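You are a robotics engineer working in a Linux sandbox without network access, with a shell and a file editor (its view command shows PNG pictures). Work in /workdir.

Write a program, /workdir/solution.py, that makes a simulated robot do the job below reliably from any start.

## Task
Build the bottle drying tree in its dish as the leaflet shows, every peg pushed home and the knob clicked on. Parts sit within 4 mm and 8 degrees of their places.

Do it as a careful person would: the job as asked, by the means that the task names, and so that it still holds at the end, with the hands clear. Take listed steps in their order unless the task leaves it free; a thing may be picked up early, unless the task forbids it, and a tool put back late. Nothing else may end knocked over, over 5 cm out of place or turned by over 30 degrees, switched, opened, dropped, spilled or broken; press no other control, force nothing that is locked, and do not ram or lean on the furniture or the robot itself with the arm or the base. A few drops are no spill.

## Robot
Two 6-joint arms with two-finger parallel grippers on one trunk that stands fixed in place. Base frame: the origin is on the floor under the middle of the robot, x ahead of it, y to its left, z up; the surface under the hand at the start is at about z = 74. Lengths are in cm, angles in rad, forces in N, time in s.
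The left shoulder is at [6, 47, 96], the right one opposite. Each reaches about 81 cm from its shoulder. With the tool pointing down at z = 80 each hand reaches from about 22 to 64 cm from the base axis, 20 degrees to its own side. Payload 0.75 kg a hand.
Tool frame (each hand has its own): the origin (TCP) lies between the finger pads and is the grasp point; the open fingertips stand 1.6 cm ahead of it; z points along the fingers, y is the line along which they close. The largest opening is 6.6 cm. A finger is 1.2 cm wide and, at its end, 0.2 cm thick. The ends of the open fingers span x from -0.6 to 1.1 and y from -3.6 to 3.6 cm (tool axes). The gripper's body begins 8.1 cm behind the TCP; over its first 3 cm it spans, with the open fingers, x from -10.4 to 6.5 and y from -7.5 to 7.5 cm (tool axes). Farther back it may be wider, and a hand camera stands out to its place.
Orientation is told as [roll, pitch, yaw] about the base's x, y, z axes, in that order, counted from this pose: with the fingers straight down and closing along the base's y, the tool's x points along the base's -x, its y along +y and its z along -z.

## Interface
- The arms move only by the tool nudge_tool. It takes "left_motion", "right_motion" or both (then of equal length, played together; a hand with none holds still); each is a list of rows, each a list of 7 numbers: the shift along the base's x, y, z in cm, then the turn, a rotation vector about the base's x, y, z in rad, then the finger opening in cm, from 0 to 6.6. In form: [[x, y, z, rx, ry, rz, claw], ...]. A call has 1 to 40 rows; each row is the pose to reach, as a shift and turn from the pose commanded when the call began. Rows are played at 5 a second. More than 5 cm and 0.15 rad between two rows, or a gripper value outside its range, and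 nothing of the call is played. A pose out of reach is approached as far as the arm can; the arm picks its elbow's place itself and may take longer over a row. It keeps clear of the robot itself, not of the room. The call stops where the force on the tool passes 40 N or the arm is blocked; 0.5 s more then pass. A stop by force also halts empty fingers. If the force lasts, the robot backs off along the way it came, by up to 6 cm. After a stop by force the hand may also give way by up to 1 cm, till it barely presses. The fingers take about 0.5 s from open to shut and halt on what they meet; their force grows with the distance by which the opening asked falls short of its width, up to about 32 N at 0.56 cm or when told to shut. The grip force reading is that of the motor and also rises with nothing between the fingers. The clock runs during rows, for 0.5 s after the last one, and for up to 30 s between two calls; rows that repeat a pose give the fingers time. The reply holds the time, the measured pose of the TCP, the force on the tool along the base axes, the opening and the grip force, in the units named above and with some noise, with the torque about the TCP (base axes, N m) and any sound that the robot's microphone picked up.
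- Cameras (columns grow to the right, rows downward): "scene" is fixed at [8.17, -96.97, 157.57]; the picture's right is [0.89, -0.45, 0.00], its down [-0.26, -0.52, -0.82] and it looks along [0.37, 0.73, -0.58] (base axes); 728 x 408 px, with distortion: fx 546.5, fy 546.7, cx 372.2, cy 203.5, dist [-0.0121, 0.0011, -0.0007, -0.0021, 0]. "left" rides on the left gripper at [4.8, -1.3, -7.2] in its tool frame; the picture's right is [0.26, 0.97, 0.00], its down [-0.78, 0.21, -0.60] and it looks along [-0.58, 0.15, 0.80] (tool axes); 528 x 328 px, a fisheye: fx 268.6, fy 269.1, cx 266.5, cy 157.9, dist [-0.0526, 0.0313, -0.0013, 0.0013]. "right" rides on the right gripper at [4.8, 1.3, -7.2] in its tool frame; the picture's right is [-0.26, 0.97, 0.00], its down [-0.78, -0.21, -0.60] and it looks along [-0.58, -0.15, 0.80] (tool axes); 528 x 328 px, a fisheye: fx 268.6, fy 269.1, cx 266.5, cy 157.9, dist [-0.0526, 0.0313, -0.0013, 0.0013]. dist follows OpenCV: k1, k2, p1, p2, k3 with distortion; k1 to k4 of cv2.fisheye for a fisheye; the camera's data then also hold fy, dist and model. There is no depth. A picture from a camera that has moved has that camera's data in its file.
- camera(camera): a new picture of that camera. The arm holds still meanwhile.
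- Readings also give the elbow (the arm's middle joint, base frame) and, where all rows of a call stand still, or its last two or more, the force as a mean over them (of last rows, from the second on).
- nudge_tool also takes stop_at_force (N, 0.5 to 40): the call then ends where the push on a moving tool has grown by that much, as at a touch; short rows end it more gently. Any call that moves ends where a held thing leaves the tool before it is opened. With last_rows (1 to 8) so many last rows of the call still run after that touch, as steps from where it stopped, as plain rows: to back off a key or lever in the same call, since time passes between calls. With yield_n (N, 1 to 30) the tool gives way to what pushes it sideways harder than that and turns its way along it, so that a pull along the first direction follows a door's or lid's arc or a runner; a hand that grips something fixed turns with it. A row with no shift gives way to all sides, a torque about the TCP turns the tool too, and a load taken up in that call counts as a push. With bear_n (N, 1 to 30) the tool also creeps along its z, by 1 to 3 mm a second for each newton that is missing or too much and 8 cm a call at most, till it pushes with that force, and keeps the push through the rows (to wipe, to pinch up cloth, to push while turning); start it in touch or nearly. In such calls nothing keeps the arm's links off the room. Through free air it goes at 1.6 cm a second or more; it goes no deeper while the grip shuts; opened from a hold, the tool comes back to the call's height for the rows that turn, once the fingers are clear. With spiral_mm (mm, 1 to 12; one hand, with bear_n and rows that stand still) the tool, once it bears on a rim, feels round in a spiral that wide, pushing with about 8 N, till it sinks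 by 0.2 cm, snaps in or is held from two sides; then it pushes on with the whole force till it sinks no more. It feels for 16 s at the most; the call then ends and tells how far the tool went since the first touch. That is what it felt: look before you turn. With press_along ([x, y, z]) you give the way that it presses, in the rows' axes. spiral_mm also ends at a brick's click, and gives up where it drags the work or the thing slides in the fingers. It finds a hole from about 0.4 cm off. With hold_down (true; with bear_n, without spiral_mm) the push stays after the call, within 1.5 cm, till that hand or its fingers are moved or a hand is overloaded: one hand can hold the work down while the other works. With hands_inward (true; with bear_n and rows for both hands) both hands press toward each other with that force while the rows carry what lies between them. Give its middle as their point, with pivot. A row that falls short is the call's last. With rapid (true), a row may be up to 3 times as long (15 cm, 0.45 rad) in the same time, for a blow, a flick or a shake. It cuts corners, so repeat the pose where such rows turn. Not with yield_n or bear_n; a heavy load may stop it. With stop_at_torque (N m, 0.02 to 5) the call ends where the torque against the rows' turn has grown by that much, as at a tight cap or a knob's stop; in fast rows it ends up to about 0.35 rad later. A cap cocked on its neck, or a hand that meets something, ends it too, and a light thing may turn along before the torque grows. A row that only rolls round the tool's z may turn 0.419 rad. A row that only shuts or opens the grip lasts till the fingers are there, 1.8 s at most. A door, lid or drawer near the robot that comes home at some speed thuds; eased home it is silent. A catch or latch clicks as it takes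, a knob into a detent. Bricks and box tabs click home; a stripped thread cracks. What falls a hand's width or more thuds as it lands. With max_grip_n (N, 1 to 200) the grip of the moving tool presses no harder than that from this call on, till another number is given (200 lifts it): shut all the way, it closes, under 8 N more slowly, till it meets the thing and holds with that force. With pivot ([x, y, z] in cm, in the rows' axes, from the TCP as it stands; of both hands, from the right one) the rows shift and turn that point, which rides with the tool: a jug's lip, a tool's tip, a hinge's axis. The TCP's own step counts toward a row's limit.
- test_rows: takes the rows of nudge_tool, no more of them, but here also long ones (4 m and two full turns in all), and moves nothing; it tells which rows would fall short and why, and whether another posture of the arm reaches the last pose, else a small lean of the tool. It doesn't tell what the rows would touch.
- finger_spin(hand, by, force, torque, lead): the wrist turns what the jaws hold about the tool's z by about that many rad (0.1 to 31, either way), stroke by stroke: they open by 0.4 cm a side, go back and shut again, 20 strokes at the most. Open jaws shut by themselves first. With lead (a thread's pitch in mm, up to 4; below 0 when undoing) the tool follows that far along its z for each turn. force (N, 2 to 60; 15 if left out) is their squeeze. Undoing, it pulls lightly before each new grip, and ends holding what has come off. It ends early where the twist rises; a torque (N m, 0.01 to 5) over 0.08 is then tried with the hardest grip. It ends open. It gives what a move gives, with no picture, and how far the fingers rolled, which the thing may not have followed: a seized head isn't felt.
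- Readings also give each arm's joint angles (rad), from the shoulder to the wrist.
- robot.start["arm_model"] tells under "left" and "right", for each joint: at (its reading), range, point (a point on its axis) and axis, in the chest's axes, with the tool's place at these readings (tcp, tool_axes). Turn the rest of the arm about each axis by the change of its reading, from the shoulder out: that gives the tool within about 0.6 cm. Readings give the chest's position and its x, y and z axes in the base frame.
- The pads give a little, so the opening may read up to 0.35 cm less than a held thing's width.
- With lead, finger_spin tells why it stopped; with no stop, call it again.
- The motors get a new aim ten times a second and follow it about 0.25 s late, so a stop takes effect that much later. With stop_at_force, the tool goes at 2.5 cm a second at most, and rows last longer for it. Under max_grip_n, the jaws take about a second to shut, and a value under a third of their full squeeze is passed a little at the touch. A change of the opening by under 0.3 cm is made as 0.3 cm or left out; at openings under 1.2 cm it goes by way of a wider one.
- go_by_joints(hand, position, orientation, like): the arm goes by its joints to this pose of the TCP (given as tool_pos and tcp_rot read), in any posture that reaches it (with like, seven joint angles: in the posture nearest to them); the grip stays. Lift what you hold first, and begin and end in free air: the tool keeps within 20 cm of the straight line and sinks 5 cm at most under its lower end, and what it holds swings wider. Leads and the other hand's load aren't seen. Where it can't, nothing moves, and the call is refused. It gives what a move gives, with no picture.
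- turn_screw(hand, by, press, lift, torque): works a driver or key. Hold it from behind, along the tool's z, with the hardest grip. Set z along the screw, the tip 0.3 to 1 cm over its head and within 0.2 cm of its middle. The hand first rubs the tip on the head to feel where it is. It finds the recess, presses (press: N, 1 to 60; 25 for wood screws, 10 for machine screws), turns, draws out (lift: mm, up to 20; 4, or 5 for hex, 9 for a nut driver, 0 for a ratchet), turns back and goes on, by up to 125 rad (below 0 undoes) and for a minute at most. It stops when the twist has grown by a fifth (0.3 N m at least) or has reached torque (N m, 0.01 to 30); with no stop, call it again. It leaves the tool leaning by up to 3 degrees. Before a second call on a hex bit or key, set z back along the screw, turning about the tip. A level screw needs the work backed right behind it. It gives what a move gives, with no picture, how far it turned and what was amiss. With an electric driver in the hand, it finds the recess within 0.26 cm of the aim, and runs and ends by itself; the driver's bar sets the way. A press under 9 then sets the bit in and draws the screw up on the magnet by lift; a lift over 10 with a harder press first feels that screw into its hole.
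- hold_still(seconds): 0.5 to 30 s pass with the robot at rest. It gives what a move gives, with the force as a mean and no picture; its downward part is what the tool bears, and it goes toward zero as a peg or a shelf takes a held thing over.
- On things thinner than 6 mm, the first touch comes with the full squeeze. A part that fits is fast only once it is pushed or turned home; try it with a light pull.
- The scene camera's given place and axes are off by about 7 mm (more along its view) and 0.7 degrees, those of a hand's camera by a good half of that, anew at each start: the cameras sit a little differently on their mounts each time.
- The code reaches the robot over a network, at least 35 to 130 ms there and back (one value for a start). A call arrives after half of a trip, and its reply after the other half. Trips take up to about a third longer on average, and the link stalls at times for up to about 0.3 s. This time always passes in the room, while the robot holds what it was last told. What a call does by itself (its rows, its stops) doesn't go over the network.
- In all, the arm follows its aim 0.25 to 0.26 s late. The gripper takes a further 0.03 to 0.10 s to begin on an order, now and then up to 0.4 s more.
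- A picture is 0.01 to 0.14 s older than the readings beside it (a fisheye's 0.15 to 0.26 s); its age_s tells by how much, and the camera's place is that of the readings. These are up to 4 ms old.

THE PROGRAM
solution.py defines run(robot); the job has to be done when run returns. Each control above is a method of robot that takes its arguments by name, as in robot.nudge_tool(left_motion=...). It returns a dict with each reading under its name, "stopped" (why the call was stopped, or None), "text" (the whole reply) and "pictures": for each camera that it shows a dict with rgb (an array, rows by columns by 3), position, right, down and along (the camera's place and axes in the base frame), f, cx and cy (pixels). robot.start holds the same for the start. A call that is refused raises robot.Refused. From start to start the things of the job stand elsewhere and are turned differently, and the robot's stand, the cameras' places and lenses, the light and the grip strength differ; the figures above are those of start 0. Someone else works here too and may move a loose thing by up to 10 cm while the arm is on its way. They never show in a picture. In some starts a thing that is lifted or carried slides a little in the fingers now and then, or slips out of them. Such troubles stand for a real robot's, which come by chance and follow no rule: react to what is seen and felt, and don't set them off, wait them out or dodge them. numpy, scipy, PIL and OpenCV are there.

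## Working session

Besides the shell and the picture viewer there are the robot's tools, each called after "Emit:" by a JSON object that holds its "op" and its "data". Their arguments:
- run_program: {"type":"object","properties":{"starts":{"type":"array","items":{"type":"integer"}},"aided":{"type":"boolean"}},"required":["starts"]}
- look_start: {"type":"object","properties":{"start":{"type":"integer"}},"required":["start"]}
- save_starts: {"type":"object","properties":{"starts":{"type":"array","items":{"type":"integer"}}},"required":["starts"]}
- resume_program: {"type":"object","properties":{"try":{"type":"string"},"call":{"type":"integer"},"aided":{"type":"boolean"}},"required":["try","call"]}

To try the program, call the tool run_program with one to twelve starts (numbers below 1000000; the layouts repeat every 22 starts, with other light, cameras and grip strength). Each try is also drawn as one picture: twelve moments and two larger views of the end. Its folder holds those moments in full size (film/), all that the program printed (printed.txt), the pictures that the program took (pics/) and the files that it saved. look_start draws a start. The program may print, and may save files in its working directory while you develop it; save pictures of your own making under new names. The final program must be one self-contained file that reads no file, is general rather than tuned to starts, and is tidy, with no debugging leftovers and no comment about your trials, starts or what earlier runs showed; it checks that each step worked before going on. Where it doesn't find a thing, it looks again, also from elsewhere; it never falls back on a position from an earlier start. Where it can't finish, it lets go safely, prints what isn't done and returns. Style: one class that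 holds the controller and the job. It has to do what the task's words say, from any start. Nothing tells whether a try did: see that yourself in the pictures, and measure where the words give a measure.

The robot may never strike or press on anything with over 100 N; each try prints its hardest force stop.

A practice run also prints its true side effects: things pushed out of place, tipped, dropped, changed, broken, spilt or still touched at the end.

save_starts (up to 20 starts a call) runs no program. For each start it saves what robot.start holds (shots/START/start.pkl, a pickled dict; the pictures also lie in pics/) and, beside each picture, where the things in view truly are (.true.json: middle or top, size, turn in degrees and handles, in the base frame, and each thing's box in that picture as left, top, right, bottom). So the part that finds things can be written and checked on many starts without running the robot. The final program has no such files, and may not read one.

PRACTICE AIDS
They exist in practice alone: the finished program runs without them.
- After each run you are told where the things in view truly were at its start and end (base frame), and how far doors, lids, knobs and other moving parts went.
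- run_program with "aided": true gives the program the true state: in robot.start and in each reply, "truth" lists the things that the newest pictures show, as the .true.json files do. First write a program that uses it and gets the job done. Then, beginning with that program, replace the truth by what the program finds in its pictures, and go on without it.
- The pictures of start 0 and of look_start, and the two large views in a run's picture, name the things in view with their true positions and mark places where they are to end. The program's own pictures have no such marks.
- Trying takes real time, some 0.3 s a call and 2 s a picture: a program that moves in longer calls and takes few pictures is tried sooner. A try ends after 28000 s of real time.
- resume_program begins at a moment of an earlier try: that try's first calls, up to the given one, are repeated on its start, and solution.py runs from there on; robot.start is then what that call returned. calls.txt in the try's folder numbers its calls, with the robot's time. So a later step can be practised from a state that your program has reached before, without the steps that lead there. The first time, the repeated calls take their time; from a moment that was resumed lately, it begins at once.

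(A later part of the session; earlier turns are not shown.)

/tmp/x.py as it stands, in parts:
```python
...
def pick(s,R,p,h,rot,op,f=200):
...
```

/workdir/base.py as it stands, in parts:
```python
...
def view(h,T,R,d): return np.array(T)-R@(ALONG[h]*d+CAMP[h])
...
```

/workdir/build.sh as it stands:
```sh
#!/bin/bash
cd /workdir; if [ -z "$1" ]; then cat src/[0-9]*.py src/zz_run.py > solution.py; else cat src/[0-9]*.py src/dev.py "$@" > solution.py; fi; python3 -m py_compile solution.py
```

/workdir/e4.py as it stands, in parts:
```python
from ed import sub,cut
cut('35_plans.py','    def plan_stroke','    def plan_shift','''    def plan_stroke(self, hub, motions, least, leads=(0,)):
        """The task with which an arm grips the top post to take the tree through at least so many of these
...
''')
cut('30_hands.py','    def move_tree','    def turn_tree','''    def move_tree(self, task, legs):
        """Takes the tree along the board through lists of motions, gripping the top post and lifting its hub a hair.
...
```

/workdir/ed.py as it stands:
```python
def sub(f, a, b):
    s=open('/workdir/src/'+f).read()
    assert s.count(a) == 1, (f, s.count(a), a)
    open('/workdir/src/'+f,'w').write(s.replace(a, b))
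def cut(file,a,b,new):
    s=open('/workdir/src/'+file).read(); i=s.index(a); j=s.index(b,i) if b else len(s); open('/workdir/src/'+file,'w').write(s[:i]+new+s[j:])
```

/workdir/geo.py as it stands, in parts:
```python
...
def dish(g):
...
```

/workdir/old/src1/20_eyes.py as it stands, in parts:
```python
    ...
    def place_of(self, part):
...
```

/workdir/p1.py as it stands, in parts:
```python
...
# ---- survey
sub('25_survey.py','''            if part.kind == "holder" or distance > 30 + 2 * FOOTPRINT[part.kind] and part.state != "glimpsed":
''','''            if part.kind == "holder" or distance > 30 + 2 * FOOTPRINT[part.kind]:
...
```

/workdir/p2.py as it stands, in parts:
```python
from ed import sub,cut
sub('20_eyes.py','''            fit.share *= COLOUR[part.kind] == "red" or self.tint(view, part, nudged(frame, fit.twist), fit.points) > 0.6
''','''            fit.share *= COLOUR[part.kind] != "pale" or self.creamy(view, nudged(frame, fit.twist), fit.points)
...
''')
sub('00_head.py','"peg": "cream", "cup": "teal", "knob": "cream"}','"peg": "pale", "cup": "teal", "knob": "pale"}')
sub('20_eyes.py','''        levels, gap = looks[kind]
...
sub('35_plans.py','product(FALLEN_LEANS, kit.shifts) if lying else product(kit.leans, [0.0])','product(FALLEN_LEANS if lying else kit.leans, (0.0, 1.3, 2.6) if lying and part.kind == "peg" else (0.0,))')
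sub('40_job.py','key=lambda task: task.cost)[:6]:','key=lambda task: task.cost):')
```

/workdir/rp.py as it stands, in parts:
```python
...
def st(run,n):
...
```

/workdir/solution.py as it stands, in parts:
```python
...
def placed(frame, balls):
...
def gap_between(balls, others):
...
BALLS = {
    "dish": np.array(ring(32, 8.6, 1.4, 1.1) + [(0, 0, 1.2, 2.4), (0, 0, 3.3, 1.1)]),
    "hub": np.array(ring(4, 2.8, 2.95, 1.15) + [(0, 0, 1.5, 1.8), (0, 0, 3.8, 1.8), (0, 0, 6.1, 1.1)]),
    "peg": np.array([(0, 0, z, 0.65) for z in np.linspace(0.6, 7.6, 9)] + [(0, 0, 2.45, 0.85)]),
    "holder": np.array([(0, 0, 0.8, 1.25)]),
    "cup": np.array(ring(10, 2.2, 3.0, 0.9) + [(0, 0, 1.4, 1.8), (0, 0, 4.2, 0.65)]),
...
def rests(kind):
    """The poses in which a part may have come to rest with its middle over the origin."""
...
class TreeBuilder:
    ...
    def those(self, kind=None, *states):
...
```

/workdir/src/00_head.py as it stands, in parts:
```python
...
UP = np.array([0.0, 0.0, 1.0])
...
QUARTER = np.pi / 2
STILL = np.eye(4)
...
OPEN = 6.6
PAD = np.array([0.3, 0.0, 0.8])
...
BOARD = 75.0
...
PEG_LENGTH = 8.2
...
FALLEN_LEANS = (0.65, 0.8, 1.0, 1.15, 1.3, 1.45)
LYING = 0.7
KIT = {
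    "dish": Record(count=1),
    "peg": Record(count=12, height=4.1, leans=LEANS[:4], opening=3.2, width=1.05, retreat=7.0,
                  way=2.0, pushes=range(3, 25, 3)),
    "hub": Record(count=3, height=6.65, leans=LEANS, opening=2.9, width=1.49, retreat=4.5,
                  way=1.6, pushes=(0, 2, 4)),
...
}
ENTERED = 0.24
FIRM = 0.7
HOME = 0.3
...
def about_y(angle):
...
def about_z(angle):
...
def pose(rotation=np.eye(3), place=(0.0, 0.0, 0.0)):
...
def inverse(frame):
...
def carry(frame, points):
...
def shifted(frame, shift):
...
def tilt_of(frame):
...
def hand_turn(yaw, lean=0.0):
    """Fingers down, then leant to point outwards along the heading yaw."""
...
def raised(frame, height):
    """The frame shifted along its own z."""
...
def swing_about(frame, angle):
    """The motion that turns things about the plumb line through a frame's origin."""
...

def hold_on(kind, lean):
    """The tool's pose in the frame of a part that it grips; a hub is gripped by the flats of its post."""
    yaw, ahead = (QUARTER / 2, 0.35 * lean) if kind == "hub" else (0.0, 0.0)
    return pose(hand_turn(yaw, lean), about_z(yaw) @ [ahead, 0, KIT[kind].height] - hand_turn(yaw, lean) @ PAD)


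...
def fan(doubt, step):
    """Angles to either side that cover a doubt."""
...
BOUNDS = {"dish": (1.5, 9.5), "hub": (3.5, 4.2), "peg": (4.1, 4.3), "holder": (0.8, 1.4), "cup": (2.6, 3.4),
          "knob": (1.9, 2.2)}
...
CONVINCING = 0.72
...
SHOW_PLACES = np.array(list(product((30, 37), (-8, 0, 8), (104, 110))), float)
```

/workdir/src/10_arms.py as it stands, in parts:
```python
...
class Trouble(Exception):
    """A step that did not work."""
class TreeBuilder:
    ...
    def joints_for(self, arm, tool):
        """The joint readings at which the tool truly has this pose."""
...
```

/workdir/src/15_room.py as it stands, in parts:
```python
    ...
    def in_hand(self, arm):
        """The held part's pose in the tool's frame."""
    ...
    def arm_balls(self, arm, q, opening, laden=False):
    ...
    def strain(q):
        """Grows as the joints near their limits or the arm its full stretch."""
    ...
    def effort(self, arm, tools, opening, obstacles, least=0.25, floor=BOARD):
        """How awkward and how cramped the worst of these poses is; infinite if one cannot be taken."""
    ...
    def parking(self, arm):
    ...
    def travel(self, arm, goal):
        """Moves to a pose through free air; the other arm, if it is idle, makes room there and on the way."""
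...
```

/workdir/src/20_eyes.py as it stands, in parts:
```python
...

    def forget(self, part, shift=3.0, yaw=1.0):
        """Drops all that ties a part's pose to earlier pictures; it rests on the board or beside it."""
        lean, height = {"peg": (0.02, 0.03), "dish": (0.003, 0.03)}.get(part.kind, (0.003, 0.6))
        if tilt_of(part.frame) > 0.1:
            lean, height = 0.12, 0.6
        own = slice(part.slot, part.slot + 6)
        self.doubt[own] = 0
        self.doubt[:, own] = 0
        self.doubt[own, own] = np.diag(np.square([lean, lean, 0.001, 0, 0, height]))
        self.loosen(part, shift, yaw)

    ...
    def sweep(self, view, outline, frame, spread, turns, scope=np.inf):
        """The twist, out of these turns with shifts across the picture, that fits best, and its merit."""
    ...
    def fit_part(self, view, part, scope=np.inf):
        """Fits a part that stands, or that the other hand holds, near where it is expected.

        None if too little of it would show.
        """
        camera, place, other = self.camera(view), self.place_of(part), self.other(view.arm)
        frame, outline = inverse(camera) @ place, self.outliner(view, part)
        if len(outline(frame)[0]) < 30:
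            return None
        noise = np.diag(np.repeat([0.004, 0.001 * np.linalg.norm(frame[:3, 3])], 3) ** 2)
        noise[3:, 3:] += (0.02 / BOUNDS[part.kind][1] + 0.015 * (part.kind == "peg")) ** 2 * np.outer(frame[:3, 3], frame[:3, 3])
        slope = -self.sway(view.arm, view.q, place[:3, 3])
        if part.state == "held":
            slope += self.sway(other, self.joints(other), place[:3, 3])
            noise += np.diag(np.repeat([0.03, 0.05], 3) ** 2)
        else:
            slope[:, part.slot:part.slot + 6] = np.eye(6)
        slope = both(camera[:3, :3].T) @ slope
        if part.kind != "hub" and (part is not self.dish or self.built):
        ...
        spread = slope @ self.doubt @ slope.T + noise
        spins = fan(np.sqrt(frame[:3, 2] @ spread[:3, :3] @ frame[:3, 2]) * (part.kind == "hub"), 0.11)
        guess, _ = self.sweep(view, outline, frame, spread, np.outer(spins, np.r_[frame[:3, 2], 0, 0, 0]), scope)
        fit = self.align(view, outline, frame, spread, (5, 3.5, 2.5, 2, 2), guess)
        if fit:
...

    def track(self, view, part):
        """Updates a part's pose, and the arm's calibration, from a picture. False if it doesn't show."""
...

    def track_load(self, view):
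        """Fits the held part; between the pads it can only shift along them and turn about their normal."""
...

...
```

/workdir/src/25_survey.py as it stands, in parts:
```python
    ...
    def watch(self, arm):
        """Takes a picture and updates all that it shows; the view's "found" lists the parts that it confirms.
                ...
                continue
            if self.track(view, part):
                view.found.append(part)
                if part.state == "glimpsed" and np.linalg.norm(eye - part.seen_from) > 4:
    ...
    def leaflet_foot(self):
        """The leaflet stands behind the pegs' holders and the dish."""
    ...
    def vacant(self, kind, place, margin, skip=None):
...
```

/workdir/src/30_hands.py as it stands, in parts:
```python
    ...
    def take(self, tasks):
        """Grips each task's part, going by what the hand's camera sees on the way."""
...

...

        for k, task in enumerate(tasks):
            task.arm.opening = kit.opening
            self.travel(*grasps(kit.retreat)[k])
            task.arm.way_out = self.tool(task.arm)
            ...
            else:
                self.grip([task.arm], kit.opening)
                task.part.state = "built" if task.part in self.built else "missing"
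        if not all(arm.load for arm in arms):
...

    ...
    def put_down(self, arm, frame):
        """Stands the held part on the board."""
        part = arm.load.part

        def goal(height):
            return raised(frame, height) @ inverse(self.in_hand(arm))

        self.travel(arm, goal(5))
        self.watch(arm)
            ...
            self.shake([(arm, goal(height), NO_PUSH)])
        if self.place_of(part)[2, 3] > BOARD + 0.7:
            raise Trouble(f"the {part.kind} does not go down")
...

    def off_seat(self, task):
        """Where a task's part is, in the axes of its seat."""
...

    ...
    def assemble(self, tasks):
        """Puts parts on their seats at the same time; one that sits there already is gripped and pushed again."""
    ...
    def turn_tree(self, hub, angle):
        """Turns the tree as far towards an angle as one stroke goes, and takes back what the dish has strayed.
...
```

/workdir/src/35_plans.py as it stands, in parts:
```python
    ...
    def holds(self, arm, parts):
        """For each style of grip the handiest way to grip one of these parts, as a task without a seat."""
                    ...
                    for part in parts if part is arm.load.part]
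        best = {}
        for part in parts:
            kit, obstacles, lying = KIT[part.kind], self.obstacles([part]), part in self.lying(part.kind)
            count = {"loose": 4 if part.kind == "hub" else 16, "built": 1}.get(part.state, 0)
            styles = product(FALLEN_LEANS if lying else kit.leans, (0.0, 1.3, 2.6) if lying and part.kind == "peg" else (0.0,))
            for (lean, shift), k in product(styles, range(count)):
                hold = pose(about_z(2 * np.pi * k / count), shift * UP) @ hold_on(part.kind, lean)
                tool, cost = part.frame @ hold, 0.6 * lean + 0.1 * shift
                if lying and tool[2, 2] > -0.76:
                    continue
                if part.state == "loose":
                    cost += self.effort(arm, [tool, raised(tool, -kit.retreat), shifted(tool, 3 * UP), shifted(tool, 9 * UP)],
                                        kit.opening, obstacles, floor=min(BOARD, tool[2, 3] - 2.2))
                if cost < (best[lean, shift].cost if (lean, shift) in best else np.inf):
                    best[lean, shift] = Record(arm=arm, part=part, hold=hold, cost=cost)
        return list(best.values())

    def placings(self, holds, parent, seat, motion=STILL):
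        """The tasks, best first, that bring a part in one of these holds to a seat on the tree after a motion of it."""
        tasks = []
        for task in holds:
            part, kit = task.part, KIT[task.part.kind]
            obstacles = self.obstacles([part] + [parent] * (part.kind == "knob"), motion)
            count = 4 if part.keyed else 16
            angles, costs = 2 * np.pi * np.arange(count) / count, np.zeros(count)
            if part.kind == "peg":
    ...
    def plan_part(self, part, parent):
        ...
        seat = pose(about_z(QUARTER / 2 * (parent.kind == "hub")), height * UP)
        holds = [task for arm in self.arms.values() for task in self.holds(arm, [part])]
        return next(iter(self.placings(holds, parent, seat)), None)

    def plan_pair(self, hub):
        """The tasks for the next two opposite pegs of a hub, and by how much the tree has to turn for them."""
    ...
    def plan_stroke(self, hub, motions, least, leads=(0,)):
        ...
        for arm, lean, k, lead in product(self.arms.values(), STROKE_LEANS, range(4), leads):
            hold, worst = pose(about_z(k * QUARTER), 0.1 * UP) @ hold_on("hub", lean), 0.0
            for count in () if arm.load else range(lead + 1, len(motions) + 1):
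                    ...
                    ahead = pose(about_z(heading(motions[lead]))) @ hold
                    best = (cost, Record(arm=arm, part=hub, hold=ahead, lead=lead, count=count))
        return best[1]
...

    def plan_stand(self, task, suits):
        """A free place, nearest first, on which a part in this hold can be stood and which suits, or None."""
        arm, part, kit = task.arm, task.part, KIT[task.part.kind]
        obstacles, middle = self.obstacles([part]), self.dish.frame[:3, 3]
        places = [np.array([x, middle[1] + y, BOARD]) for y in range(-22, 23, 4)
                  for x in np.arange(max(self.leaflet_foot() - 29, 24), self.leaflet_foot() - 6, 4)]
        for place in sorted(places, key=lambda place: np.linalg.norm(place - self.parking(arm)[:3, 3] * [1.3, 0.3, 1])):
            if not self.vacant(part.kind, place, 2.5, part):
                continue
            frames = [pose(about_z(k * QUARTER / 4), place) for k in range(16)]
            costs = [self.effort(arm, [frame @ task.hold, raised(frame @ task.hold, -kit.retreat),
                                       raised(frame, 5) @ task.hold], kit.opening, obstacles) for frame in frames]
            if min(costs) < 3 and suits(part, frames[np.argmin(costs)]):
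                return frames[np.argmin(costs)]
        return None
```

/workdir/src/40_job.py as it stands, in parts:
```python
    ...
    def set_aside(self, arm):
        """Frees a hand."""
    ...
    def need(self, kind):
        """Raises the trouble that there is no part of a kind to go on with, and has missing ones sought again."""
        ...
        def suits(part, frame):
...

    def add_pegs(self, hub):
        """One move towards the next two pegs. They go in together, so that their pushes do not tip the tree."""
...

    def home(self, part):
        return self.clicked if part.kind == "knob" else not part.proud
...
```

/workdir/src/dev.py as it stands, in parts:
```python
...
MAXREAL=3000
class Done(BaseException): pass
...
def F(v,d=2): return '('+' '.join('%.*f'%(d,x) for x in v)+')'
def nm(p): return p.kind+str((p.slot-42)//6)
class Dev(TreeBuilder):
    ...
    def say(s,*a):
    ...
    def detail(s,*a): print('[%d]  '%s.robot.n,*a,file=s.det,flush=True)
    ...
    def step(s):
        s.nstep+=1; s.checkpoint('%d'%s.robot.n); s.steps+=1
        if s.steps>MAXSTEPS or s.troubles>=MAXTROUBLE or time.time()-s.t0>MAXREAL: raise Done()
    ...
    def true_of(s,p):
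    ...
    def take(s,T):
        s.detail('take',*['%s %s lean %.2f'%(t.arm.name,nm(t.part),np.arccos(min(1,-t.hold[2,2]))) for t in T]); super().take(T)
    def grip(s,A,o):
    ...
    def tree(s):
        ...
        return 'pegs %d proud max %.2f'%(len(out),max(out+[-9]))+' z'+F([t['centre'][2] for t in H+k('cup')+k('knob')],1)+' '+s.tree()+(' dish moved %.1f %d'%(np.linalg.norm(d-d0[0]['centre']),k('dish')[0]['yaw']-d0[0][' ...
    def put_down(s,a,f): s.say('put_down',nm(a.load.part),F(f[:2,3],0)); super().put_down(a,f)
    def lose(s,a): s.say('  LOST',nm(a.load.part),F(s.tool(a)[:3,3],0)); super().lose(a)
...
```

```bash
cd /workdir; grep -E "^\[(8[4-9]|9[0-9]|10[0-7])\]" runs/031_start2/det.txt | cut -c1-260 | head -20; rm -f v/a.png; python3 ov.py 031_start2 f 86 89 96 106; ls runs/031_start2/ov | tr '\n' ' ' | cut -c1-500
```

```text
[84]   see l dish0 n123 sh0.85 r0.0 su0 d0.00 T(0.3 -0.1 -0.1) | hub15 n168 sh0.84 r0.0 su3 d0.01 T(0.2 0.2 0.0)y-1 | hub13 n251 sh0.87 r0.0 su1 d0.00 T(0.3 0.0 -0.0)y-0
[84] search: unfound [] dish0(57 5) hub13(60 25) hub14(40 -14) hub15(48 20) cup16(62 -15) knob17(40 -27)
[84]  state loose (47.3 31.9 75.9) tilt 95 [('(44.1 29.1 75.8)', 93), ('(50.3 15.0 75.8)', 93)]
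[84]   take left peg8 lean 1.15
[86]   see l dish0 n161 sh0.78 r0.0 su1 d0.00 T(0.3 -0.1 -0.1) | hub15 n458 sh0.84 r0.0 su17 d0.05 T(0.1 0.2 0.0)y-1 | hub13 n156 sh0.83 r0.0 su0 d0.00 T(0.2 0.1 -0.0)y-0
[89]   see l dish0 n47 sh0.85 r0.0 su0 d0.00 T(0.3 -0.1 -0.1) | hub15 n406 sh0.86 r0.0 su7 d0.01 T(0.1 0.2 0.0)y-1 | hub13 n67 sh0.76 r0.0 su0 d0.00 T(0.2 0.1 -0.0)y-0
[93]   grip [1.04]
[93]   got l peg8 off (-0.25 -0.22 0.42) (1 -0 0) w 1.04
[94] put_down peg8 (43 11)
[96]   load left peg8 ['LOADX n101 sh0.50 su7 (0 0 0)(0.00 0.00 0.00)']
[96]   see l LOADX n101 sh0.50 su7 (0 0 0)(0.00 0.00 0.00) | dish0 n168 sh0.85 r0.0 su5 d0.01 T(0.3 -0.1 -0.1) | hub15 n344 sh0.88 r0.0 su11 d0.04 T(0.1 0.2 0.0)y-1 | hub13 n189 sh0.88 r0.0 su2 d0.02 T(0.2 0.1 -0.0)y-0
[106]   see l dish0 n379 sh0.79 r0.0 su2 d0.01 T(0.3 -0.1 -0.1) | Xpeg8 n102 sh0.00 r0.0 su3 d0.00  | hub15 n305 sh0.81 r0.0 su6 d0.02 T(0.1 0.2 -0.0)y-0 | Xpeg7 n79 sh0.00 r0.0 su3 d0.00 
[107]   see l dish0 n380 sh0.77 r0.0 su1 d0.00 T(0.2 -0.1 -0.1) | Xpeg8 n115 sh0.00 r0.0 su11 d0.00  | hub15 n305 sh0.83 r0.0 su3 d0.01 T(0.1 0.2 -0.0)y-0 | Xpeg7 n92 sh0.00 r0.0 su2 d0.00  | +peg8(68 -28) n30 sh0.77 su0 | -peg7(65 -32) n18 sh1.00 su0 | -peg7(
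[107]   gone peg7 loose (51 18)
[107] TROUBLE the peg is not where it was expect
0005.jpg 0007.jpg 0009.jpg 0011.jpg 0014.jpg 0016.jpg 0018.jpg 0020.jpg 0022.jpg 0024.jpg 0026.jpg 0028.jpg 0030.jpg 0032.jpg 0034.jpg 0036.jpg 0038.jpg 0041.jpg 0051.jpg 0053.jpg 0055.jpg 0057.jpg 0059.jpg 0061.jpg 0063.jpg 0065.jpg 0067.jpg 0070.jpg 0080.jpg 0082.jpg 0084.jpg 0086.jpg 0089.jpg 0096.jpg 0106.jpg 0107.jpg 0109.jpg 0111.jpg 0113.jpg 0115.jpg 0117.jpg 0119.jpg 0121.jpg 0123.jpg 0125.jpg 0127.jpg 0129.jpg 0131.jpg 0133.jpg 0135.jpg 0137.jpg 0139.jpg 0141.jpg 0143.jpg 0145.jpg 0147.
```

View /workdir/v/a.png

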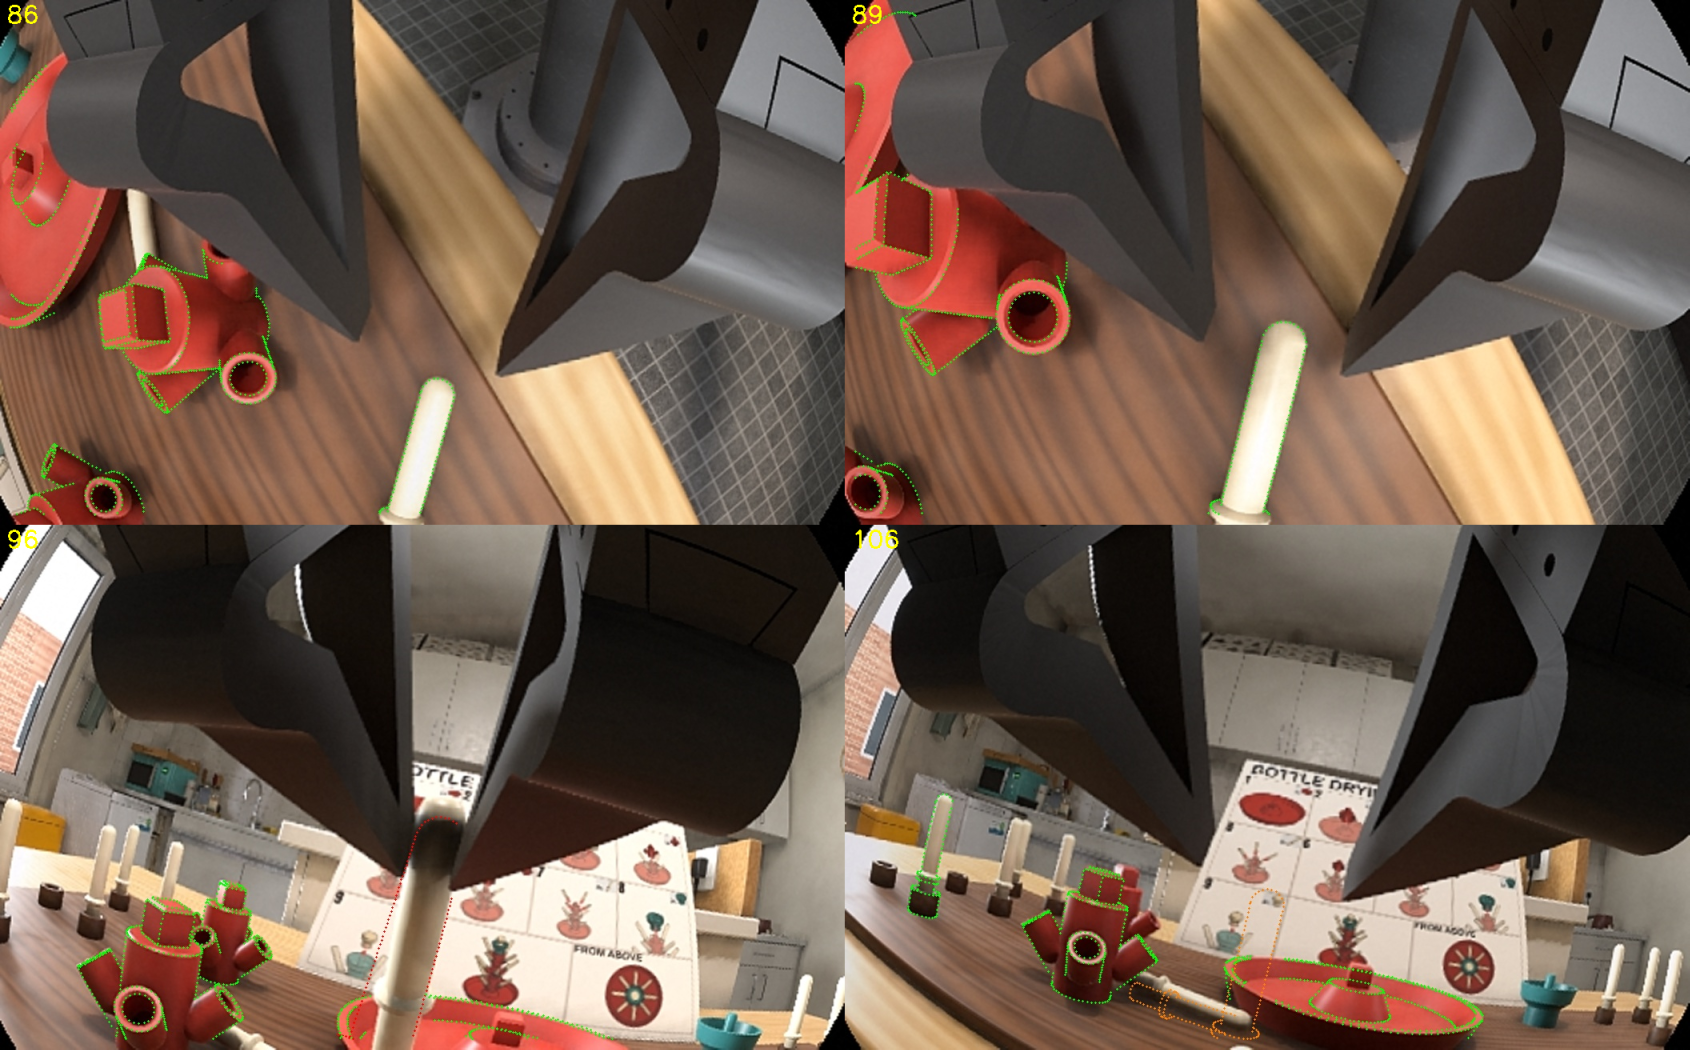

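```bash
cd /workdir
python3 - <<'E'
from ed import sub,cut
sub('00_head.py','''ENTERED = 0.24
''','''# Grips on a lying peg and on one that the other hand holds: the lean, the shift along the peg and the cost. Only a
# grip from the tip serves to push the peg home; one near the plug leaves room for that.
CROSSWISE = [(side * (QUARTER + slant), shift, cost + abs(slant)) for side in (1, -1) for slant in (-0.6, -0.3, 0, 0.3, 0.6)
             for shift, cost in ((-2.95, 0.3), (-0.6, 0.0), (0.6, 2.0), (1.8, 2.2), (2.9, 2.4))]
TAKING_OVER = ([(lean, shift, shift) for lean in (0.0, 0.35) for shift in (0.0, 1.0, 1.7)]
               + [(lean, -2.95, 8.0) for lean in (1.6, 2.1, -1.6, -2.1)])
NARROW = 2.4
ENTERED = 0.24
''')
sub('00_head.py','''def hold_on(kind, lean):
    """The tool's pose in the frame of a part that it grips; a hub is gripped by the flats of its post."""
    yaw, ahead = (QUARTER / 2, 0.35 * lean) if kind == "hub" else (0.0, 0.0)
    return pose(hand_turn(yaw, lean), about_z(yaw) @ [ahead, 0, KIT[kind].height] - hand_turn(yaw, lean) @ PAD)
''','''def hold_on(kind, lean, yaw=0.0, shift=0.0):
    """The tool's pose in the frame of a part that it grips; a hub is gripped by the flats of its post."""
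    yaw, ahead = (yaw + QUARTER / 2, 0.35 * lean) if kind == "hub" else (yaw, 0.0)
    rotation = hand_turn(yaw, lean)
    return pose(rotation, about_z(yaw) @ [ahead, 0, KIT[kind].height + shift] - rotation @ PAD)


def crosswise(part, hold):
    return part.kind == "peg" and hold[2, 2] > -0.75
''')
cut('35_plans.py','''        best = {}
        for part in parts:''','''    def placings(''','''        best = {}
        for part in parts:
            kit, obstacles, lying = KIT[part.kind], self.obstacles([part]), part in self.lying(part.kind)
            count = {"loose": 4 if part.kind == "hub" else 16, "built": 1}.get(part.state, 0)
            styles, opening = [(lean, 0.0, 0.6 * lean) for lean in (FALLEN_LEANS if lying else kit.leans)], kit.opening
            if lying and part.kind == "peg":
                styles, opening = CROSSWISE, NARROW
            for (lean, shift, cost), k in product(styles, range(count)):
                hold = hold_on(part.kind, lean, 2 * np.pi * k / count, shift)
                tool = part.frame @ hold
                if lying and tool[2, 2] > -0.76:
                    continue
                if part.state == "loose":
                    cost += 4 * abs(tool[2, 1]) * (styles is CROSSWISE)
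                    cost += self.effort(arm, [tool, raised(tool, -kit.retreat), shifted(tool, 3 * UP), shifted(tool, 9 * UP)],
                                        opening, obstacles, floor=min(BOARD, tool[2, 3] - 2.2))
                if cost < (best[lean, shift].cost if (lean, shift) in best else np.inf):
                    best[lean, shift] = Record(arm=arm, part=part, hold=hold, opening=opening, cost=cost)
        return list(best.values())

    def handiest(self, parts):
        """The tasks, best first, with which either hand can hold one of these parts."""
        return sorted((task for arm in self.arms.values() for task in self.holds(arm, parts)), key=lambda task: task.cost)

''')
sub('35_plans.py','''        holds = [task for arm in self.arms.values() for task in self.holds(arm, [part])]
        return next(iter(self.placings(holds, parent, seat)), None)''','''        return next(iter(self.placings(self.handiest([part]), parent, seat)), None)''')
sub('35_plans.py','''pose(about_z(k * QUARTER), 0.1 * UP) @ hold_on("hub", lean), 0.0''','''hold_on("hub", lean, k * QUARTER, 0.1), 0.0''')
sub('35_plans.py','''hold=ahead, lead=lead''','''hold=ahead, opening=kit.opening, lead=lead''')
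cut('35_plans.py','''    def plan_stand(''',None,'''    def plan_stand(self, task, suits):
        """A free place, nearest first, on which a part in this hold can be put down and which suits, or None."""
        arm, part, kit = task.arm, task.part, KIT[task.part.kind]
        obstacles, middle, rest, margin = self.obstacles([part]), self.dish.frame[:3, 3], STILL, 2.5
        if crosswise(part, task.hold):
            rotation = about_y(QUARTER) @ about_z(-np.arctan2(task.hold[1, 2], task.hold[0, 2]))
            rest, margin = pose(rotation, [-PEG_LENGTH / 2, 0, 1.4]), 4.0
        places = [np.array([x, middle[1] + y, BOARD]) for y in range(-22, 23, 4)
                  for x in np.arange(max(self.leaflet_foot() - 25, 24), self.leaflet_foot() - 6, 4)]
        for place in sorted(places, key=lambda place: np.linalg.norm(place - self.parking(arm)[:3, 3] * [1.6, 0.3, 1])):
            if not self.vacant(part.kind, place, margin, part):
                continue
            frames = [pose(about_z(k * QUARTER / 4), place) @ rest for k in range(16)]
            costs = [self.effort(arm, [frame @ task.hold, raised(frame @ task.hold, -kit.retreat),
                                       shifted(frame, 5 * UP) @ task.hold], kit.opening, obstacles) for frame in frames]
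            if min(costs) < 3 and suits(part, frames[np.argmin(costs)]):
                return frames[np.argmin(costs)]
        return None

    def plan_takeover(self, arm, tool):
        """The best task with which the other hand takes the peg that an arm offers in a pose, or None."""
        other, kit, frame = self.other(arm), KIT["peg"], tool @ self.in_hand(arm)
        obstacles, tasks = np.vstack([self.obstacles() + [0, 0, 0, 2],
                                      self.arm_balls(arm, self.joints_for(arm, tool), kit.width)]), []
        for (lean, shift, cost), k in product(TAKING_OVER, range(8)):
            hold = hold_on("peg", lean, k * QUARTER / 2, shift)
            if self.strain(self.joints_for(other, frame @ hold)) < np.inf:
                cost += max(self.effort(other, [frame @ hold, raised(frame @ hold, -kit.retreat)], opening, obstacles)
                            for opening in (kit.width, kit.opening))
                tasks.append(Record(arm=other, part=arm.load.part, hold=hold, opening=kit.opening, cost=cost))
        return min((task for task in tasks if task.cost < np.inf), key=lambda task: task.cost, default=None)

    def plan_offer(self, arm):
        """The pose in which an arm best offers its peg to the other hand, or None."""
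        obstacles, offers, best = self.obstacles(), [], (np.inf, None)
        for place, yaw, lean, roll in product(SHOW_PLACES, (0.3, 0.8, 1.3), (0.2, 0.7, 1.2), np.arange(-2.4, 2.5, 0.6)):
            tool = pose(hand_turn(yaw * arm.sign, lean) @ about_z(roll), place - 4 * UP)
            offers.append((self.effort(arm, [tool, raised(tool, -KIT["peg"].retreat)], OPEN, obstacles, 4.5), tool))
        for cost, tool in sorted(offers, key=lambda offer: offer[0])[:150]:
            task = self.plan_takeover(arm, tool) if cost < np.inf else None
            if task and cost + task.cost < best[0]:
                best = (cost + task.cost, tool)
        return best[1]
''')
sub('30_hands.py','''            task.arm.opening = kit.opening
            self.travel(*grasps''','''            task.arm.opening = task.opening
            self.travel(*grasps''')
sub('30_hands.py','''self.grip([task.arm], kit.opening)
                task.part.state''','''self.grip([task.arm], task.opening)
                task.part.state''')
sub('30_hands.py','''        """Stands the held part on the board."""''','''        """Puts the held part on the board."""''')
sub('30_hands.py','''return raised(frame, height) @ inverse(self.in_hand(arm))

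        self.travel(arm, goal(5))''','''return shifted(frame, height * UP) @ inverse(self.in_hand(arm))

        self.travel(arm, goal(5))''')
sub('30_hands.py','''self.place_of(part)[2, 3] > BOARD + 0.7''','''self.place_of(part)[2, 3] > frame[2, 3] + 0.7''')
sub('30_hands.py','''    def off_seat(self, task):''','''    def hand_over(self, arm, tool):
        """Offers the held peg in a pose and takes it with the other hand, to which it is a loose part meanwhile."""
        self.travel(arm, tool)
        self.watch(arm)
        task, load = self.plan_takeover(arm, self.tool(arm)), arm.load
        if task is None:
            raise Trouble("the other hand cannot get at the peg")
        peg, pivot = load.part, self.tool(arm)[:3, 1]
        peg.frame, peg.state, arm.load, arm.way_out = self.place_of(peg), "loose", None, self.tool(arm)
        swing = np.r_[pivot, np.cross(pivot, peg.frame[:3, 3] - carry(self.tool(arm), PAD))]
        self.detach(peg, np.diag(np.repeat([0.04, 0.5], 3) ** 2) + 0.15 ** 2 * np.outer(swing, swing))
        try:
            self.take([task])
        finally:
            if not task.arm.load:
                peg.state, arm.load, arm.way_out = "held", load, None
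        task.arm.way_out, arm.way_out = None, raised(self.tool(arm), -KIT["peg"].retreat)
        self.grip([arm], KIT["peg"].opening)

    def off_seat(self, task):''')
sub('20_eyes.py','''    def forget(self, part, shift=3.0, yaw=1.0):
        """Drops all that ties a part's pose to earlier pictures; it rests on the board or beside it."""''','''    def detach(self, part, doubt):
        """Drops all that ties a part's pose to earlier pictures."""
        own = slice(part.slot, part.slot + 6)
        self.doubt[own] = 0
        self.doubt[:, own] = 0
        self.doubt[own, own] = doubt

    def forget(self, part, shift=3.0, yaw=1.0):
        """Knows no more of a part than that it rests near its pose, on the board or beside it."""''')
sub('20_eyes.py','''        own = slice(part.slot, part.slot + 6)
        self.doubt[own] = 0
        self.doubt[:, own] = 0
        self.doubt[own, own] = np.diag(np.square([lean, lean, 0.001, 0, 0, height]))
''','''        self.detach(part, np.diag(np.square([lean, lean, 0.001, 0, 0, height])))
''')
sub('20_eyes.py','''        spins = fan(np.sqrt(frame[:3, 2] @ spread[:3, :3] @ frame[:3, 2]) * (part.kind == "hub"), 0.11)
        guess, _ = self.sweep(view, outline, frame, spread, np.outer(spins, np.r_[frame[:3, 2], 0, 0, 0]), scope)
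''','''        axis = frame[:3, 2] if part.kind == "hub" else np.linalg.eigh(spread[:3, :3])[1][:, -1]
        spins = fan(np.sqrt(axis @ spread[:3, :3] @ axis) * (part.kind == "hub" or part.state != "built"), 0.11)
        swing = np.r_[axis, np.cross(axis, -frame[:3, 2] * BOUNDS[part.kind][0])]
        guess, _ = self.sweep(view, outline, frame, spread, np.outer(spins, swing), scope)
''')
sub('20_eyes.py','''    def track_load(self, view):''','''    def sort_ends(self, view, peg):
        """Turns a lying peg end for end if it fits the picture clearly better so."""
        before, fit = peg.frame, self.fit_part(view, peg)
        peg.frame = swing_about(raised(before, PEG_LENGTH / 2), np.pi) @ before
        rival = self.fit_part(view, peg)
        if fit and rival and rival.share > max(fit.share + 0.06, CONVINCING):
            self.forget(peg, 0.5, 0.3)
        else:
            peg.frame = before

    def track_load(self, view):''')
sub('25_survey.py','''            if self.track(view, part):
                view.found.append(part)''','''            if part.kind == "peg" and tilt_of(part.frame) > LYING and part.frame[2, 3] < BOARD + 3:
                self.sort_ends(view, part)
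            if self.track(view, part):
                view.found.append(part)''')
sub('40_job.py','''        holds = [task for arm in self.arms.values() for task in self.holds(arm, [part])]
        for task in sorted(holds, key=lambda task: task.cost):''','''        for task in self.handiest([part]):''')
cut('40_job.py','''    def add_pegs(self, hub):''','''    def home(self''','''    def regrip(self, arm):
        """One move towards holding a peg from its tip."""
        if self.other(arm).load:
            self.set_aside(self.other(arm))
            return
        self.watch(arm)
        tool = self.plan_offer(arm)
        if tool is None:
            self.set_aside(arm)
        else:
            self.hand_over(arm, tool)

    def add_pegs(self, hub):
        """One move towards the next two pegs. They go in together, so that their pushes do not tip the tree.

        A lying peg is picked up when that is easy, or when there is no other.
        """
        laden = [arm for arm in self.arms.values() if arm.load]
        amiss = [arm for arm in laden if crosswise(arm.load.part, inverse(self.in_hand(arm)))]
        tasks, spin = self.plan_pair(hub)
        fallen = self.handiest(self.lying("peg"))
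        if amiss:
            self.regrip(amiss[0])
        elif fallen and not laden and (tasks is None or fallen[0].cost < 2):
            self.take(fallen[:1])
        elif tasks is None and not laden:
            self.need("peg")
        elif tasks is None or spin and len(laden) == 2:
            self.set_aside(laden[0])
        elif spin:
            self.turn_tree(hub, spin)
        elif any(task.part.state == "loose" for task in tasks):
            self.take([task for task in tasks if task.part.state == "loose"])
        else:
            self.barred = 0
            self.assemble(tasks)

''')
E
./build.sh x.py; ls runs/034_start5/st | sort -n | tr '\n' ' '
```

```text
2.pkl 56.pkl 65.pkl 93.pkl 108.pkl 120.pkl 151.pkl 167.pkl 179.pkl 214.pkl 223.pkl 252.pkl 264.pkl 296.pkl 313.pkl 325.pkl 355.pkl 364.pkl 392.pkl 404.pkl 435.pkl 453.pkl 465.pkl 498.pkl 516.pkl 525.pkl 536.pkl 565.pkl 575.pkl 
```

```bash
cd /workdir; cat > t.py <<'E'
from rp import *
import glob,collections
from solution import *
rng=np.random.default_rng(int(sys.argv[1])); res=collections.defaultdict(list); T=[]
runs=[r.split('/')[-1] for r in glob.glob('/workdir/runs/034_*')]
for it in range(int(sys.argv[2])):
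    run=runs[rng.integers(len(runs))]; ns=sorted(int(f[:-4]) for f in os.listdir(f'/workdir/runs/{run}/st'))
    s=st(run,ns[rng.integers(4,len(ns)-7)]); s.det=s.out
    for a in s.arms.values():
        if a.load: 
            p=a.load.part; a.load=None; p.state='missing'
    P=s.those('peg','loose')
    if not P: continue
    p=P[rng.integers(len(P))]; h=s.those('holder','missing')[0]; h.frame=p.frame.copy(); h.state='loose'; p.rack=False
    o=p.frame[:3,3].copy(); d=s.dish.frame[:3,3]; obs=s.obstacles([p]); obs=obs[obs[:,2]<78.5]
    for k in range(200):
        c=o+(d-o)*rng.uniform(0,.8)+np.r_[rng.normal(0,4,2),0]; c[2]=75
        f=shifted(pose(about_z(rng.uniform(0,7)))@rests('peg')[1],c)
        if gap_between(placed(f,BALLS['peg']),obs)>-.2 and np.linalg.norm(c-d)>9.5: break
    kind='free'
    if it%2:
        side=np.cross(UP,f[:3,2])*rng.choice([-1,1])
        for k in range(60):
            if gap_between(placed(f,BALLS['peg']),obs)<-.2: kind='dish' if gap_between(placed(f,BALLS['peg']),placed(s.dish.frame,BALLS['dish']))<0 else 'touch'; break
            f=shifted(f,side*.1)
    p.frame=f; t0=time.time(); H=s.handiest([p]); T.append(time.time()-t0)
    for q in P:
        if q is not p: q.kind='holder'; q.rack=False
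    H2=s.handiest([p])
    res[kind].append((H[0].cost if H else 99,H2[0].cost if H2 else 99))
for k,v in res.items():
    v=np.array(v); print(k,len(v),'now: any %.2f easy %.2f'%((v[:,0]<99).mean(),(v[:,0]<2).mean()),'last: any %.2f easy %.2f'%((v[:,1]<99).mean(),(v[:,1]<2).mean()))
print(np.mean(T))
E
python3 t.py 0 240
```

```text
free 184 now: any 0.94 easy 0.53 last: any 0.94 easy 0.53
dish 14 now: any 0.64 easy 0.29 last: any 0.64 easy 0.29
touch 42 now: any 0.86 easy 0.43 last: any 0.90 easy 0.55
0.12434323926766713
```

```bash
cd /workdir; cat >> t.py <<'E'
E
python3 - <<'E'
s=open('/workdir/t.py').read()
s=s.replace("    res[kind].append(","""    if not H2:
        m=carry(f,4.1*UP); near=sorted((round(gap_between(placed(f,BALLS['peg']),placed(q.frame,BALLS[q.kind])),1),q.kind) for q in s.those(None,'loose','built') if q is not p)[:3]
        print(kind,'r %.1f'%np.linalg.norm((m-d)[:2]),'bearing %d'%np.degrees(np.arctan2(*(m-d)[1::-1])),'dir %d'%np.degrees(np.arctan2(*f[1::-1,2])),'reach',[int(np.linalg.norm((m-a.shoulder)[:2])) for a in s.arms.values()],'to leaflet %d'%(s.leaflet_foot()-m[0]),len(s.built),[(float(a),b) for a,b in near])
    res[kind].append(""")
open('/workdir/t.py','w').write(s)
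E
python3 t.py 0 240
```

```text
free r 13.9 bearing 70 dir -165 reach [64, 69] to leaflet 12 13 [(2.0, 'dish'), (9.0, 'hub'), (9.1, 'peg')]
free r 36.5 bearing 53 dir 96 reach [63, 100] to leaflet 4 10 [(2.1, 'holder'), (3.0, 'holder'), (10.5, 'holder')]
free r 18.8 bearing 11 dir 73 reach [70, 79] to leaflet 8 10 [(7.1, 'dish'), (13.7, 'peg'), (13.9, 'hub')]
free r 10.7 bearing -91 dir -172 reach [77, 48] to leaflet 15 5 [(0.2, 'dish'), (3.7, 'cup'), (5.1, 'hub')]
touch r 16.5 bearing 84 dir -82 reach [49, 78] to leaflet 24 10 [(-0.3, 'hub'), (2.9, 'dish'), (8.0, 'holder')]
free r 16.3 bearing -68 dir -133 reach [82, 55] to leaflet 18 8 [(-0.1, 'cup'), (1.7, 'hub'), (4.8, 'dish')]
free r 13.3 bearing -44 dir 117 reach [78, 61] to leaflet 14 3 [(0.1, 'dish'), (0.9, 'hub'), (3.0, 'cup')]
dish r 11.0 bearing -44 dir 17 reach [77, 60] to leaflet 16 11 [(-0.2, 'dish'), (1.7, 'cup'), (6.7, 'hub')]
dish r 10.1 bearing -82 dir -171 reach [74, 54] to leaflet 23 5 [(-0.2, 'dish'), (1.6, 'cup'), (6.7, 'hub')]
touch r 15.7 bearing -86 dir 117 reach [71, 43] to leaflet 13 8 [(-0.2, 'hub'), (2.3, 'dish'), (6.1, 'cup')]
free r 11.4 bearing -77 dir 7 reach [69, 56] to leaflet 24 5 [(0.9, 'dish'), (4.7, 'knob'), (7.8, 'hub')]
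free r 18.3 bearing -84 dir -78 reach [74, 42] to leaflet 12 10 [(0.1, 'hub'), (4.6, 'dish'), (5.4, 'holder')]
free r 14.1 bearing 27 dir 66 reach [70, 73] to leaflet 11 6 [(1.3, 'dish'), (8.7, 'hub'), (8.9, 'peg')]
dish r 10.1 bearing 103 dir 14 reach [62, 63] to leaflet 17 3 [(-0.2, 'dish'), (7.0, 'hub'), (7.2, 'peg')]
touch r 18.3 bearing -110 dir 44 reach [70, 37] to leaflet 21 8 [(-0.2, 'cup'), (4.5, 'hub'), (4.9, 'dish')]
dish r 10.0 bearing -175 dir -85 reach [53, 49] to leaflet 24 1 [(-0.2, 'dish'), (5.2, 'knob'), (6.7, 'hub')]
dish r 11.6 bearing -39 dir 15 reach [81, 59] to leaflet 9 8 [(-0.3, 'dish'), (7.3, 'hub'), (7.6, 'peg')]
free r 14.5 bearing -48 dir 103 reach [80, 61] to leaflet 14 1 [(0.2, 'hub'), (1.3, 'dish'), (3.0, 'cup')]
free r 17.4 bearing 146 dir -73 reach [42, 57] to leaflet 29 11 [(1.2, 'knob'), (4.6, 'dish'), (11.4, 'hub')]
touch r 32.6 bearing -104 dir 89 reach [93, 32] to leaflet 23 5 [(-0.3, 'holder'), (0.4, 'holder'), (5.0, 'holder')]
free 184 now: any 0.94 easy 0.53 last: any 0.94 easy 0.53
dish 14 now: any 0.64 easy 0.29 last: any 0.64 easy 0.29
touch 42 now: any 0.86 easy 0.43 last: any 0.90 easy 0.55
0.12718119323253632
```

```bash
cd /workdir; python3 - <<'E'
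from ed import sub,cut
cut('40_job.py','''        laden = [arm for arm in self.arms.values() if arm.load]
        amiss''','''        elif spin:''','''        laden = [arm for arm in self.arms.values() if arm.load]
        for arm in laden:
            if crosswise(arm.load.part, inverse(self.in_hand(arm))):
                self.regrip(arm)
                return
        tasks, spin = self.plan_pair(hub)
        fallen = [] if laden or spin else self.handiest(self.lying("peg"))
        if fallen and (tasks is None or fallen[0].cost < 2.5):
            self.take(fallen[:1])
        elif tasks is None and not laden:
            self.need("peg")
        elif tasks is None or spin and laden and (len(laden) == 2 or self.barred):
            self.set_aside(laden[0])
''')
s=open('src/dev.py').read()
s=s.replace("    def put_down(s,a,f):","""    def hand_over(s,a,tool):
        p=a.load.part; h=inverse(s.in_hand(a)); s.say('hand_over@%d'%s.n0,a.name,nm(p),'s=%.1f lean %.2f'%(carry(h,PAD)[2],np.arccos(-h[2,2])),F(tool[:3,3],0)); super().hand_over(a,tool)
    def sort_ends(s,v,p):
        z=p.frame[:3,2]; super().sort_ends(v,p)
        if z@p.frame[:3,2]<0: s.say('  flipped',nm(p))
    def put_down(s,a,f):""")
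s=s.replace("""        s.detail('take',*['%s %s lean %.2f'%(t.arm.name,nm(t.part),np.arccos(min(1,-t.hold[2,2]))) for t in T]); super().take(T)""",
"""        (s.say if any(tilt_of(t.part.frame)>LYING and t.part.state=='loose' or t.part.frame[2,3]>85 and t.part.state=='loose' for t in T) else s.detail)('take@%d'%s.n0,*['%s %s lean %.2f s%.1f c%.1f %s%s %s'%(t.arm.name,nm(t.part),np.arccos(min(1,-t.hold[2,2])),carry(t.hold,PAD)[2],getattr(t,'cost',0),F(t.part.frame[:3,3],1),F(t.part.frame[:3,2]),s.true_of(t.part)) for t in T]); super().take(T)""")
s=s.replace("s.nstep+=1; s.checkpoint","s.n0=s.robot.n; s.nstep+=1; s.checkpoint")
open('src/dev.py','w').write(s)
E
cat > x1.py <<'E'
MAXTROUBLE=30; MAXREAL=3000; PEGS=4; PDROP=.6; KINDS=('peg',)
class Dev(Dev):
    fuse=None
    def note_load(s,t):
        if not hasattr(s,'rng'): s.rng=np.random.default_rng(int(abs(s.reading['left_tool_pos'][0])*100))
        if t.part.kind in KINDS and t.part.state=='loose' and not getattr(t.part,'dropped',0) and s.fuse is None and s.rng.uniform()<PDROP: s.fuse=t.arm.name; t.part.dropped=1
        super().note_load(t)
    def travel(s,a,g):
        s.go=a.load and s.fuse==a.name and a.name
        try: super().travel(a,g)
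        finally: s.go=None
    def play(s,paths,**o):
        h=getattr(s,'go',None)
        if not h or h not in paths: return super().play(paths,**o)
        a=s.arms[h]; P=paths[h]; s.go=s.fuse=None; k=max(1,int(len(P)*s.rng.uniform(.1,.65)))
        super().play({h:P[:k]}); a.opening=2.2; super().play({h:(P[k:]+P[-1:]*3)[:3]}); s.say('DROP',nm(a.load.part),F(s.tool(a)[:3,3],0)); s.grip([a],0); return False
    def step(s):
        if len(s.those('peg','built'))>=PEGS and PEGS<12 and not s.lying('peg'): raise Done()
        super().step()
E
./build.sh x1.py
```

```text
(no output)
```

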